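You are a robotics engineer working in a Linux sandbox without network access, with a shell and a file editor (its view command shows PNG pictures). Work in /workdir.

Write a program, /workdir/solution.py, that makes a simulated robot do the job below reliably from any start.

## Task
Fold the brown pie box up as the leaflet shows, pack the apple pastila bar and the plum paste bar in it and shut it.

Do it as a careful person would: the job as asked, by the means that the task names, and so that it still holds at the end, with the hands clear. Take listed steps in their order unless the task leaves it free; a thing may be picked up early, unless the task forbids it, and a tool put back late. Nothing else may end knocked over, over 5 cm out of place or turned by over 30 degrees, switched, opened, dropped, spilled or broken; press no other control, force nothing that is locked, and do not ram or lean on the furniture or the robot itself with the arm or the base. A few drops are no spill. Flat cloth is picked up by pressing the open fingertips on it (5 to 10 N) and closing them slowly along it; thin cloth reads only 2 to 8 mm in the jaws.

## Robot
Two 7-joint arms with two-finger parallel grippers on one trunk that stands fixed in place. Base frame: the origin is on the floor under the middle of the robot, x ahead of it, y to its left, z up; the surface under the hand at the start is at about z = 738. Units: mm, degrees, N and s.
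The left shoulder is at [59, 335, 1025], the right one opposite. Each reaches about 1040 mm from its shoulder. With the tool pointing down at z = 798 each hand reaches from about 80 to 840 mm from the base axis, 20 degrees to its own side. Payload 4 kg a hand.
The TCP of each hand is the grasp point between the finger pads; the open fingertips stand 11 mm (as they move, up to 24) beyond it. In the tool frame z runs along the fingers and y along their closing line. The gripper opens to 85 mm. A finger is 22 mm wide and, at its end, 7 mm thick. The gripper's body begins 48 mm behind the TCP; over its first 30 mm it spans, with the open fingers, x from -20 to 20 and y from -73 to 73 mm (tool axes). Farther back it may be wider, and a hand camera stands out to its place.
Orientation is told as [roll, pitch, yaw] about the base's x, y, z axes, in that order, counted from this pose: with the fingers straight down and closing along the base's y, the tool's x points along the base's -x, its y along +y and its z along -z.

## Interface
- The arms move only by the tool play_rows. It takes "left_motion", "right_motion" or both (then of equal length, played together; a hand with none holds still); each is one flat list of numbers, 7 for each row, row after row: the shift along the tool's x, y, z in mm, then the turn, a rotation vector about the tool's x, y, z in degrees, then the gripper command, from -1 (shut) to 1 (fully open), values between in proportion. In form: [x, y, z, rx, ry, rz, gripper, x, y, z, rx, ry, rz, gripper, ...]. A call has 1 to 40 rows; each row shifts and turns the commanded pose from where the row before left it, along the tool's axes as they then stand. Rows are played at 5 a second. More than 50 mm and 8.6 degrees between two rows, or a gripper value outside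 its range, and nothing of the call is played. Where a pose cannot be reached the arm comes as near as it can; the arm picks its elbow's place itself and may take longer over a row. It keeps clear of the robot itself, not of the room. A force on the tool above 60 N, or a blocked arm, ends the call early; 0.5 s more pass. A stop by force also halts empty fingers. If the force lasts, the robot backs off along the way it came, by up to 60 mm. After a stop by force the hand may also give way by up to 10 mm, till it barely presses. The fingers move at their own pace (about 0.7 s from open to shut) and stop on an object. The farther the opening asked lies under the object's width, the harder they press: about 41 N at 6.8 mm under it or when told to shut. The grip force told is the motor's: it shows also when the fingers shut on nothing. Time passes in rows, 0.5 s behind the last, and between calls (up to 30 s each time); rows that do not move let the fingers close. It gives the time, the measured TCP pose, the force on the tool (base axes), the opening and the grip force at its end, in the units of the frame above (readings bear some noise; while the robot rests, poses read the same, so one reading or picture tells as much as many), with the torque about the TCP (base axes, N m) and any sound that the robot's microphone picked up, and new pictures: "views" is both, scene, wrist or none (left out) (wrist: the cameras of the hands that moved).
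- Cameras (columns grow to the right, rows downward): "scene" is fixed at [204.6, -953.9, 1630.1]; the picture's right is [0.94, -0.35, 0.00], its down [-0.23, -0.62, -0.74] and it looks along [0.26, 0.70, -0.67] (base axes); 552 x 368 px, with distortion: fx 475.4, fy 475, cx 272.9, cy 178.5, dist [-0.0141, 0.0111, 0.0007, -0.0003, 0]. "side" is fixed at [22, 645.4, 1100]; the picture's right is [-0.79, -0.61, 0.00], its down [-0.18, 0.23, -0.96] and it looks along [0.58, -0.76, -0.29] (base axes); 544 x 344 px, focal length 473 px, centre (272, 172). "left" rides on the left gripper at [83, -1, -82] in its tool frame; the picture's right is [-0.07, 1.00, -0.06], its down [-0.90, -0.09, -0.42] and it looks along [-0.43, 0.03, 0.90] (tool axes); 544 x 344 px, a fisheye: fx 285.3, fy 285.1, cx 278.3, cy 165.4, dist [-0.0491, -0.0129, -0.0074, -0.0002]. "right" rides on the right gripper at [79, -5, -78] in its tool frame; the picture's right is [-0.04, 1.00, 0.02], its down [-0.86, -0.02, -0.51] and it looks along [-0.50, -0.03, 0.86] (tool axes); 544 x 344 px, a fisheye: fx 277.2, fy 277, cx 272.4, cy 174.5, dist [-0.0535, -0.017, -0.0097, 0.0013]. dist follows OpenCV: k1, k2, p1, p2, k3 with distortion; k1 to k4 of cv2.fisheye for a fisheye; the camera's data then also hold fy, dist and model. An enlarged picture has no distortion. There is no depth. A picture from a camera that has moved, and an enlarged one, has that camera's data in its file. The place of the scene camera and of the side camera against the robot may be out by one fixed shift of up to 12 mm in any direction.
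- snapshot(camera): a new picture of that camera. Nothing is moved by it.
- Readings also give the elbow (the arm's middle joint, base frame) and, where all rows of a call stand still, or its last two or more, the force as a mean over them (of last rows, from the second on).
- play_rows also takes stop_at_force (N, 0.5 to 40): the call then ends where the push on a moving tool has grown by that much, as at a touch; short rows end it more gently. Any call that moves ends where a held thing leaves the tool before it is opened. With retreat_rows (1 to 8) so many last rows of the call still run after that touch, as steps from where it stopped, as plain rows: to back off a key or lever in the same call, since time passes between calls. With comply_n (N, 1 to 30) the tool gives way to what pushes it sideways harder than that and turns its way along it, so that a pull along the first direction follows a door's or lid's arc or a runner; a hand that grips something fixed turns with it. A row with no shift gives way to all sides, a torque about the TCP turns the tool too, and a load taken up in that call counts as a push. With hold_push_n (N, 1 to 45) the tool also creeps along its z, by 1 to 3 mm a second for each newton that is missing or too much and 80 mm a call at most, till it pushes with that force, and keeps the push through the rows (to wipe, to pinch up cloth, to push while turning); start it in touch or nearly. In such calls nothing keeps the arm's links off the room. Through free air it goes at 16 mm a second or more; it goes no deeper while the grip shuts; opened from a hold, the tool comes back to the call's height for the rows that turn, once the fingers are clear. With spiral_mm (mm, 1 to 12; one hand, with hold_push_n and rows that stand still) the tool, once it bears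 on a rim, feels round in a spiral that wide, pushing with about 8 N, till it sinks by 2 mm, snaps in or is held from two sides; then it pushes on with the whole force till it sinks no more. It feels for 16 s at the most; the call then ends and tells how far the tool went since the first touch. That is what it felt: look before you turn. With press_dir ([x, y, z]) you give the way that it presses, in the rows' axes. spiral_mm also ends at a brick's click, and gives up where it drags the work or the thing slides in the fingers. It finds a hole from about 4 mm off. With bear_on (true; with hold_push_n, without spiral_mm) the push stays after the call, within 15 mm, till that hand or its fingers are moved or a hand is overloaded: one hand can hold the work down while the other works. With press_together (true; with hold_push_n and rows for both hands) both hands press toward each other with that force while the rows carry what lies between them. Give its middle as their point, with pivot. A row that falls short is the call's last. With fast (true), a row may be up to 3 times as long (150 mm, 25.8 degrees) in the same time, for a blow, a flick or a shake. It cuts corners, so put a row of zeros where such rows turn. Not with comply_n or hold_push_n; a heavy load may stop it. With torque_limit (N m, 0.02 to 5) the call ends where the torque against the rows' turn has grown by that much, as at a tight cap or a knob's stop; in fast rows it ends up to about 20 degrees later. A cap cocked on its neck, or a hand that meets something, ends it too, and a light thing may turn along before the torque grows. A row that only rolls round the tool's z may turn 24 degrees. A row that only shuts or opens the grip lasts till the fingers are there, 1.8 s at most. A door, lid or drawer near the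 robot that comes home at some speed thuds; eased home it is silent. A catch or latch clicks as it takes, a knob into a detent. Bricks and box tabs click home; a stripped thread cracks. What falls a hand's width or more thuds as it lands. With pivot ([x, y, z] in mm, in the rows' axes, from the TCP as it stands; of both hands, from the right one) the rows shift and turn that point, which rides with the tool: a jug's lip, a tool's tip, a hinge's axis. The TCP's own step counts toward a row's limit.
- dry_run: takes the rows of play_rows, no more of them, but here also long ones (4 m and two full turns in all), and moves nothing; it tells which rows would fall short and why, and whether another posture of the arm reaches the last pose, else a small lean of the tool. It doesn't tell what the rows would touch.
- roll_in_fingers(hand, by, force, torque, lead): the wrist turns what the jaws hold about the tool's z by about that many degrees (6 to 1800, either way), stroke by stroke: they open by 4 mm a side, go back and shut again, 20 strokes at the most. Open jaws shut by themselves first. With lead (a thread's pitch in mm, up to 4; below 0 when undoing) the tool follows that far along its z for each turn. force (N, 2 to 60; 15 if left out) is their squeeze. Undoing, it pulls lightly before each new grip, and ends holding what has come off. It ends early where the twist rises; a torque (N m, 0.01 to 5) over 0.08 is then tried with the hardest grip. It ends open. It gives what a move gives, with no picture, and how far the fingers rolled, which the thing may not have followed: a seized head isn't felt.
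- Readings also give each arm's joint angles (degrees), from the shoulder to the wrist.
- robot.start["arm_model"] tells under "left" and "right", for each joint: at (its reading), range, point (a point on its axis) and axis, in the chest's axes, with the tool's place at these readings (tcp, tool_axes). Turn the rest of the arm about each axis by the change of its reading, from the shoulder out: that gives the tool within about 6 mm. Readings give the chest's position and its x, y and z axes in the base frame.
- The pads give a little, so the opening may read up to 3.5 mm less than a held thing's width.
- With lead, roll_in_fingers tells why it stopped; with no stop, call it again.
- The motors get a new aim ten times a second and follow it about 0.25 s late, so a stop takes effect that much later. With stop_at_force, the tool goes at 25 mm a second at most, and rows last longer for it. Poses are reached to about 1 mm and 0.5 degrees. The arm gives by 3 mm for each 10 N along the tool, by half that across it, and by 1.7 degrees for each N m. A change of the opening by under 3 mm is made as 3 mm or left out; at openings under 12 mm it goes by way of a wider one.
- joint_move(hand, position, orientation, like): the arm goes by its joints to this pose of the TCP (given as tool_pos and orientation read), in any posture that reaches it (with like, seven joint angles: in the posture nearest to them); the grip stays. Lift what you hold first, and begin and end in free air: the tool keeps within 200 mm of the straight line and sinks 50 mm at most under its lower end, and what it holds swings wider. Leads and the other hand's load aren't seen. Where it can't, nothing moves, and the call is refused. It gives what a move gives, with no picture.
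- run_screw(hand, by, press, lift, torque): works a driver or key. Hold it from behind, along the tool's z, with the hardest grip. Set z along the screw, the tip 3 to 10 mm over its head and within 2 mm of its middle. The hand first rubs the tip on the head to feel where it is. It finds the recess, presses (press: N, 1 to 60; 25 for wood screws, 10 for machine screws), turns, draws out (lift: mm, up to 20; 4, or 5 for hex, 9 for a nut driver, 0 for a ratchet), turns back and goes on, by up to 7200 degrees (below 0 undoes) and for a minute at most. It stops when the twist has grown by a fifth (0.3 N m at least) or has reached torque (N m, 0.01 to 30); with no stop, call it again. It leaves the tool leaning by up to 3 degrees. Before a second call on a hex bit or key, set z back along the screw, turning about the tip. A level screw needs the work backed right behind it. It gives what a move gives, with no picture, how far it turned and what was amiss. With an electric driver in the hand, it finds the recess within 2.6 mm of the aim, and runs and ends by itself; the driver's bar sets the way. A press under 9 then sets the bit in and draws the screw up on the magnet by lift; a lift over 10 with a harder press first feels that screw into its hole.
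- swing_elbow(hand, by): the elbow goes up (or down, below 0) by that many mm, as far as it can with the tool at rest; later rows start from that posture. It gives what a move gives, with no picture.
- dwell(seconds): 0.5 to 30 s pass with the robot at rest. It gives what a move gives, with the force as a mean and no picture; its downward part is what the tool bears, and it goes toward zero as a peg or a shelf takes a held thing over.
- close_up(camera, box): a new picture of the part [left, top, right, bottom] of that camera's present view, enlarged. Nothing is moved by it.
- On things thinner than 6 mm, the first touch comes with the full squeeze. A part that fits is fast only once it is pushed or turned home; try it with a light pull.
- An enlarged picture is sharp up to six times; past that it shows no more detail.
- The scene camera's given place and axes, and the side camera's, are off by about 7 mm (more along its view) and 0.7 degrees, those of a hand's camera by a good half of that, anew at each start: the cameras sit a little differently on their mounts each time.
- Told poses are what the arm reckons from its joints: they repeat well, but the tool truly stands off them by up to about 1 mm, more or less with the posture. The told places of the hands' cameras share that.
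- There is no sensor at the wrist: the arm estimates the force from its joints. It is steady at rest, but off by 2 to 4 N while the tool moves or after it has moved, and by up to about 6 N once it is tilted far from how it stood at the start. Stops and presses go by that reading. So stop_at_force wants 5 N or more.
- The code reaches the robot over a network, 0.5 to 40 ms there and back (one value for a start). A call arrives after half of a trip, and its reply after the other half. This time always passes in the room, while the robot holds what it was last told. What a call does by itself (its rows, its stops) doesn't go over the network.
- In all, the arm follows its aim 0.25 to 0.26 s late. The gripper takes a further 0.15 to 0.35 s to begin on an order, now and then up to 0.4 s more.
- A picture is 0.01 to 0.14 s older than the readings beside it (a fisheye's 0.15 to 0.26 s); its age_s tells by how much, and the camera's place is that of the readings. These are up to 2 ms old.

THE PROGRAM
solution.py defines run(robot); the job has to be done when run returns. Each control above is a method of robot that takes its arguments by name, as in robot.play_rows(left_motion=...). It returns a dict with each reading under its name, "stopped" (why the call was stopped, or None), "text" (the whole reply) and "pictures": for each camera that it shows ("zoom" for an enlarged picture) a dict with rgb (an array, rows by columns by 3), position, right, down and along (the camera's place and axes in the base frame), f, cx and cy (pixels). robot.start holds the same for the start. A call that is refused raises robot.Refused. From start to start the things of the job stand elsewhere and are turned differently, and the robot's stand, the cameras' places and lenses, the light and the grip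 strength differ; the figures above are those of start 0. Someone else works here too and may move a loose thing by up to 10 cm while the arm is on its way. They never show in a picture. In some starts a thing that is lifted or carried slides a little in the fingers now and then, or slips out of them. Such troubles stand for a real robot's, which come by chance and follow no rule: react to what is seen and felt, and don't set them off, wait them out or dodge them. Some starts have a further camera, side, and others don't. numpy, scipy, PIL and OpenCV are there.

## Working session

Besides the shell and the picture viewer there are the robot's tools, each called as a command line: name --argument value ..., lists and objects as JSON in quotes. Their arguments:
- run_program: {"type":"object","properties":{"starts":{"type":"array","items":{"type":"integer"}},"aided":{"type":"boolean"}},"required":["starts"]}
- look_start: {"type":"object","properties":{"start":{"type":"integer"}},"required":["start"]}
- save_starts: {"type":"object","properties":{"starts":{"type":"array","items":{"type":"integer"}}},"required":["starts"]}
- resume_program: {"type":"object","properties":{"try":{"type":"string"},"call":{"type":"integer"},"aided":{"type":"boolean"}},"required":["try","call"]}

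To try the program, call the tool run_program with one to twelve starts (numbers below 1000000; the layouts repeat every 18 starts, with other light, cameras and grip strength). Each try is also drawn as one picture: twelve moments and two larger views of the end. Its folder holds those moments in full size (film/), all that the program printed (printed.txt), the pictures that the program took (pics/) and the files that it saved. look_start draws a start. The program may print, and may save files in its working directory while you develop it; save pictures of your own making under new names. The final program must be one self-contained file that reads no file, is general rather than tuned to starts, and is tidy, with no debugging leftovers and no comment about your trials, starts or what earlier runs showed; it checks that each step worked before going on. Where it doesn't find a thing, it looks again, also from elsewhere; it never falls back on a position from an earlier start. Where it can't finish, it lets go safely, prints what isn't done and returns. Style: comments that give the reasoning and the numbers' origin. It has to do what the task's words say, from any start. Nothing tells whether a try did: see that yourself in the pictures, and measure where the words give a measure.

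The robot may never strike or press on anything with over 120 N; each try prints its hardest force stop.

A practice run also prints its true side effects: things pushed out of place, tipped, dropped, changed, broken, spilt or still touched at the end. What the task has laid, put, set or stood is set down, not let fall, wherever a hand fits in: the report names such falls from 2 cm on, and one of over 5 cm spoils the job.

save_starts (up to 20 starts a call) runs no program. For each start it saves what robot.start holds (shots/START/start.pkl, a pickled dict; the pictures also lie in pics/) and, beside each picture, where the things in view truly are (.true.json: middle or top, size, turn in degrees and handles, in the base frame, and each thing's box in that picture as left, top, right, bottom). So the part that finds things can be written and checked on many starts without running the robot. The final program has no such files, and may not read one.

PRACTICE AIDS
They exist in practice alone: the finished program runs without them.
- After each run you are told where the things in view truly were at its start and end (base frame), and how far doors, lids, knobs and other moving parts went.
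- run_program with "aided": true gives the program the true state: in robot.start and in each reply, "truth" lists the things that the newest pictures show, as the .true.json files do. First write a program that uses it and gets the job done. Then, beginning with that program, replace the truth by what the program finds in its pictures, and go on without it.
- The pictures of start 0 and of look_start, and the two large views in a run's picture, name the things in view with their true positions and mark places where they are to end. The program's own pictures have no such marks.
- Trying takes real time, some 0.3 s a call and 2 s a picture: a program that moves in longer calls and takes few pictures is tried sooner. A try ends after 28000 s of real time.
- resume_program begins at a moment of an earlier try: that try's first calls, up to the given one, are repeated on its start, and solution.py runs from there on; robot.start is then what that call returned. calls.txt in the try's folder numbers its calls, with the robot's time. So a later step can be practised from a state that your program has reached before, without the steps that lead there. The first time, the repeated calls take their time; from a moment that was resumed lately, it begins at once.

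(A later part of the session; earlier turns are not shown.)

View /workdir/runs/118_start745678/film.png

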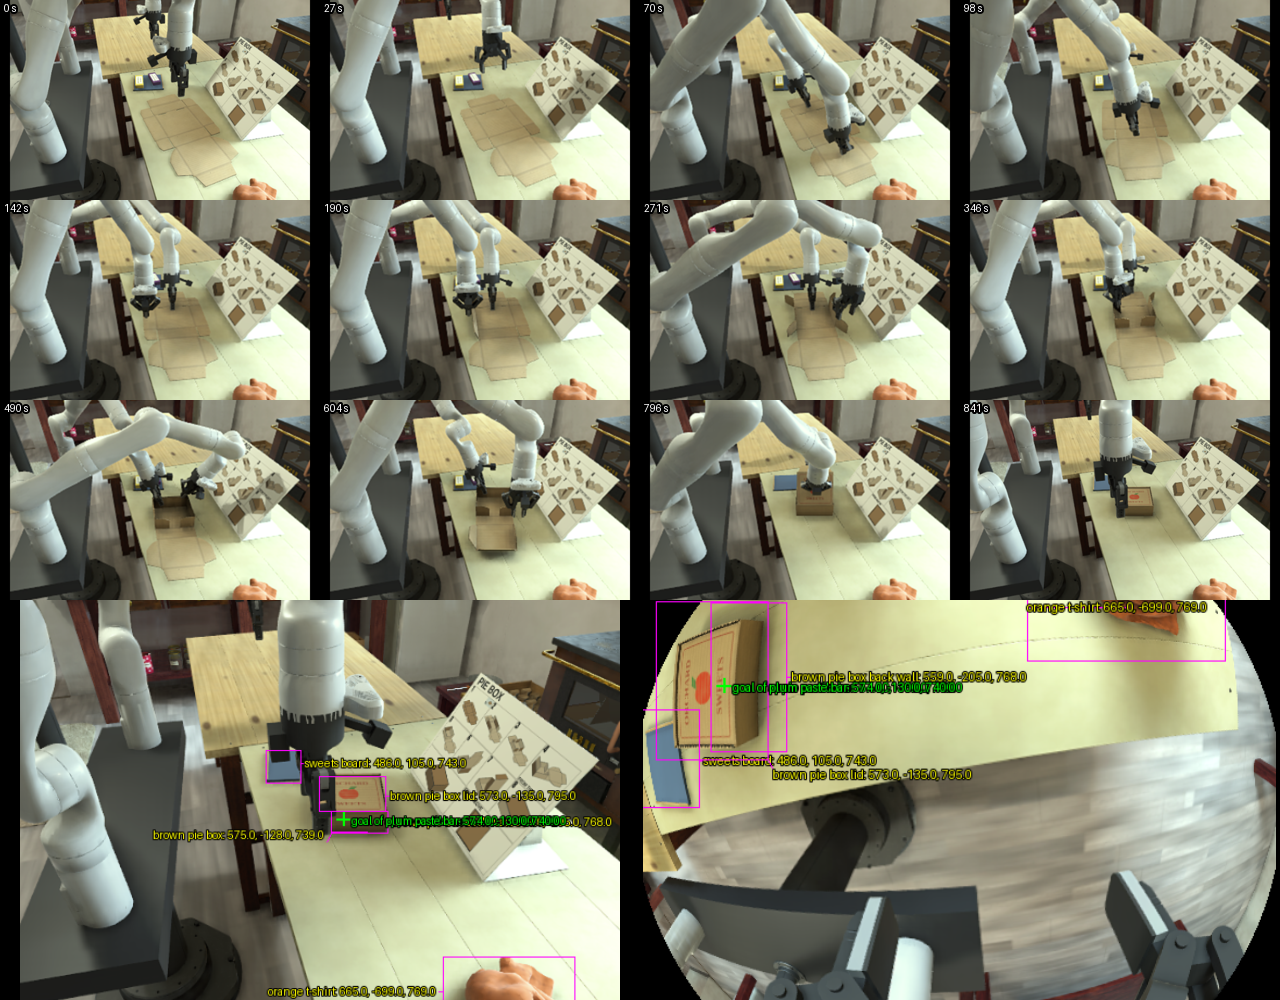

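View /workdir/tmp/end_118.png

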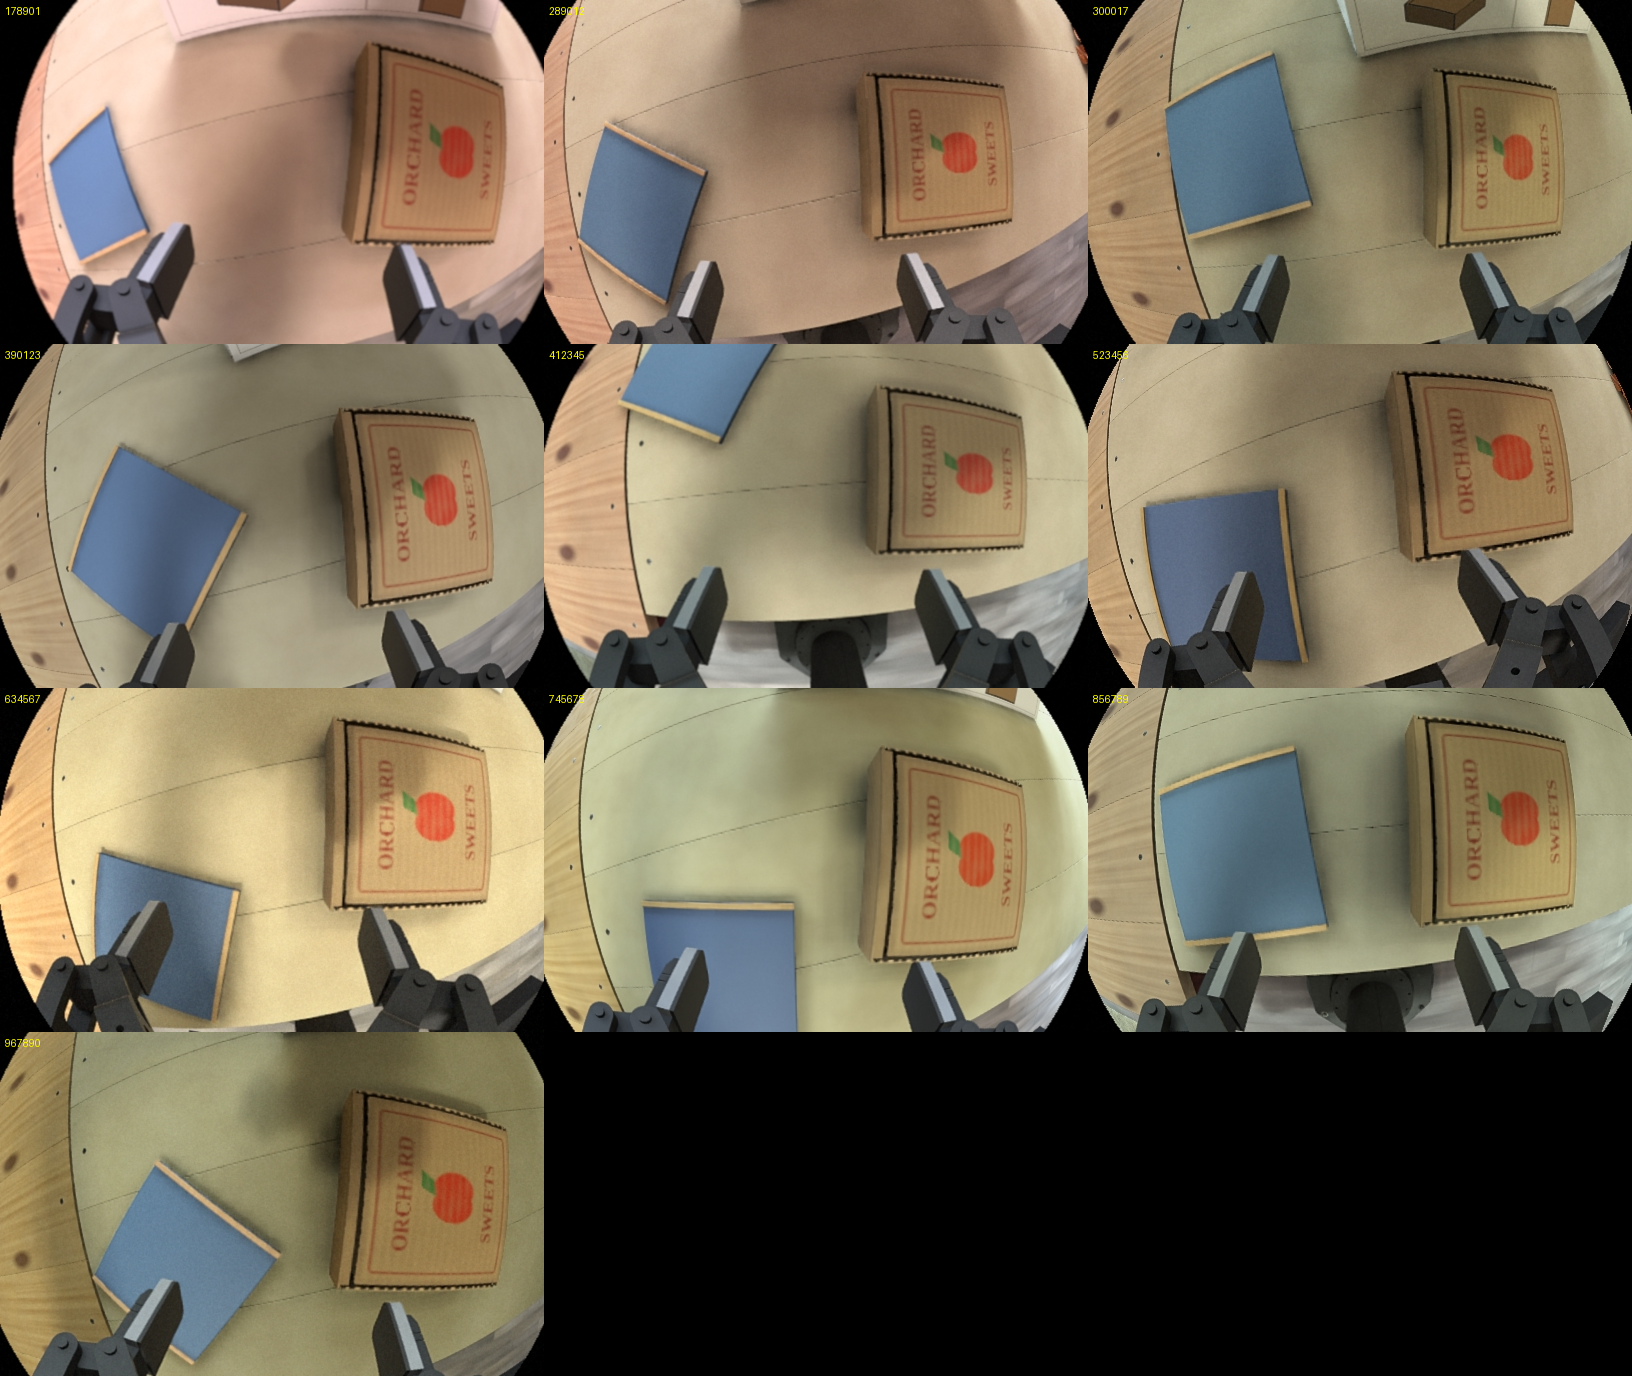

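```bash
cd /workdir && cmp solution.py runs/118_start390123/solution.py && echo "solution = tested version"; grep -nE "^import|^from" solution.py; grep -niE "open\(|truth|pickle|imwrite|\.save\(|debug|TODO|trial|start [0-9]|earlier run" solution.py; grep -n "print(" solution.py
```

```text
solution = tested version
10:import re
12:import cv2
13:import numpy as np
14:from scipy import ndimage
15:from scipy.optimize import least_squares
16:from scipy.spatial.transform import Rotation
463:    def footprint(self, margin):
642:        own = inside(spots, blank.footprint(4))
643:        around = inside(spots, blank.footprint(30)) & ~own
656:        plain |= ndimage.binary_closing(plain, iterations=3) & inside(spots, blank.footprint(10))
865:        spots = rim_spots(blank.footprint(0), 12, -25)
1178:        tray, wings = (blank.side + 3, blank.back_end, blank.front + 3), blank.footprint(0)[2]
1584:                print(f"The {hand} hand can't be lifted clear: {trouble}")
1610:            print(f"Stopped: {trouble}. Not done:", ", ".join(name for _, name in STEPS[index:]))
1612:    print("The box is folded, packed and shut.")
```

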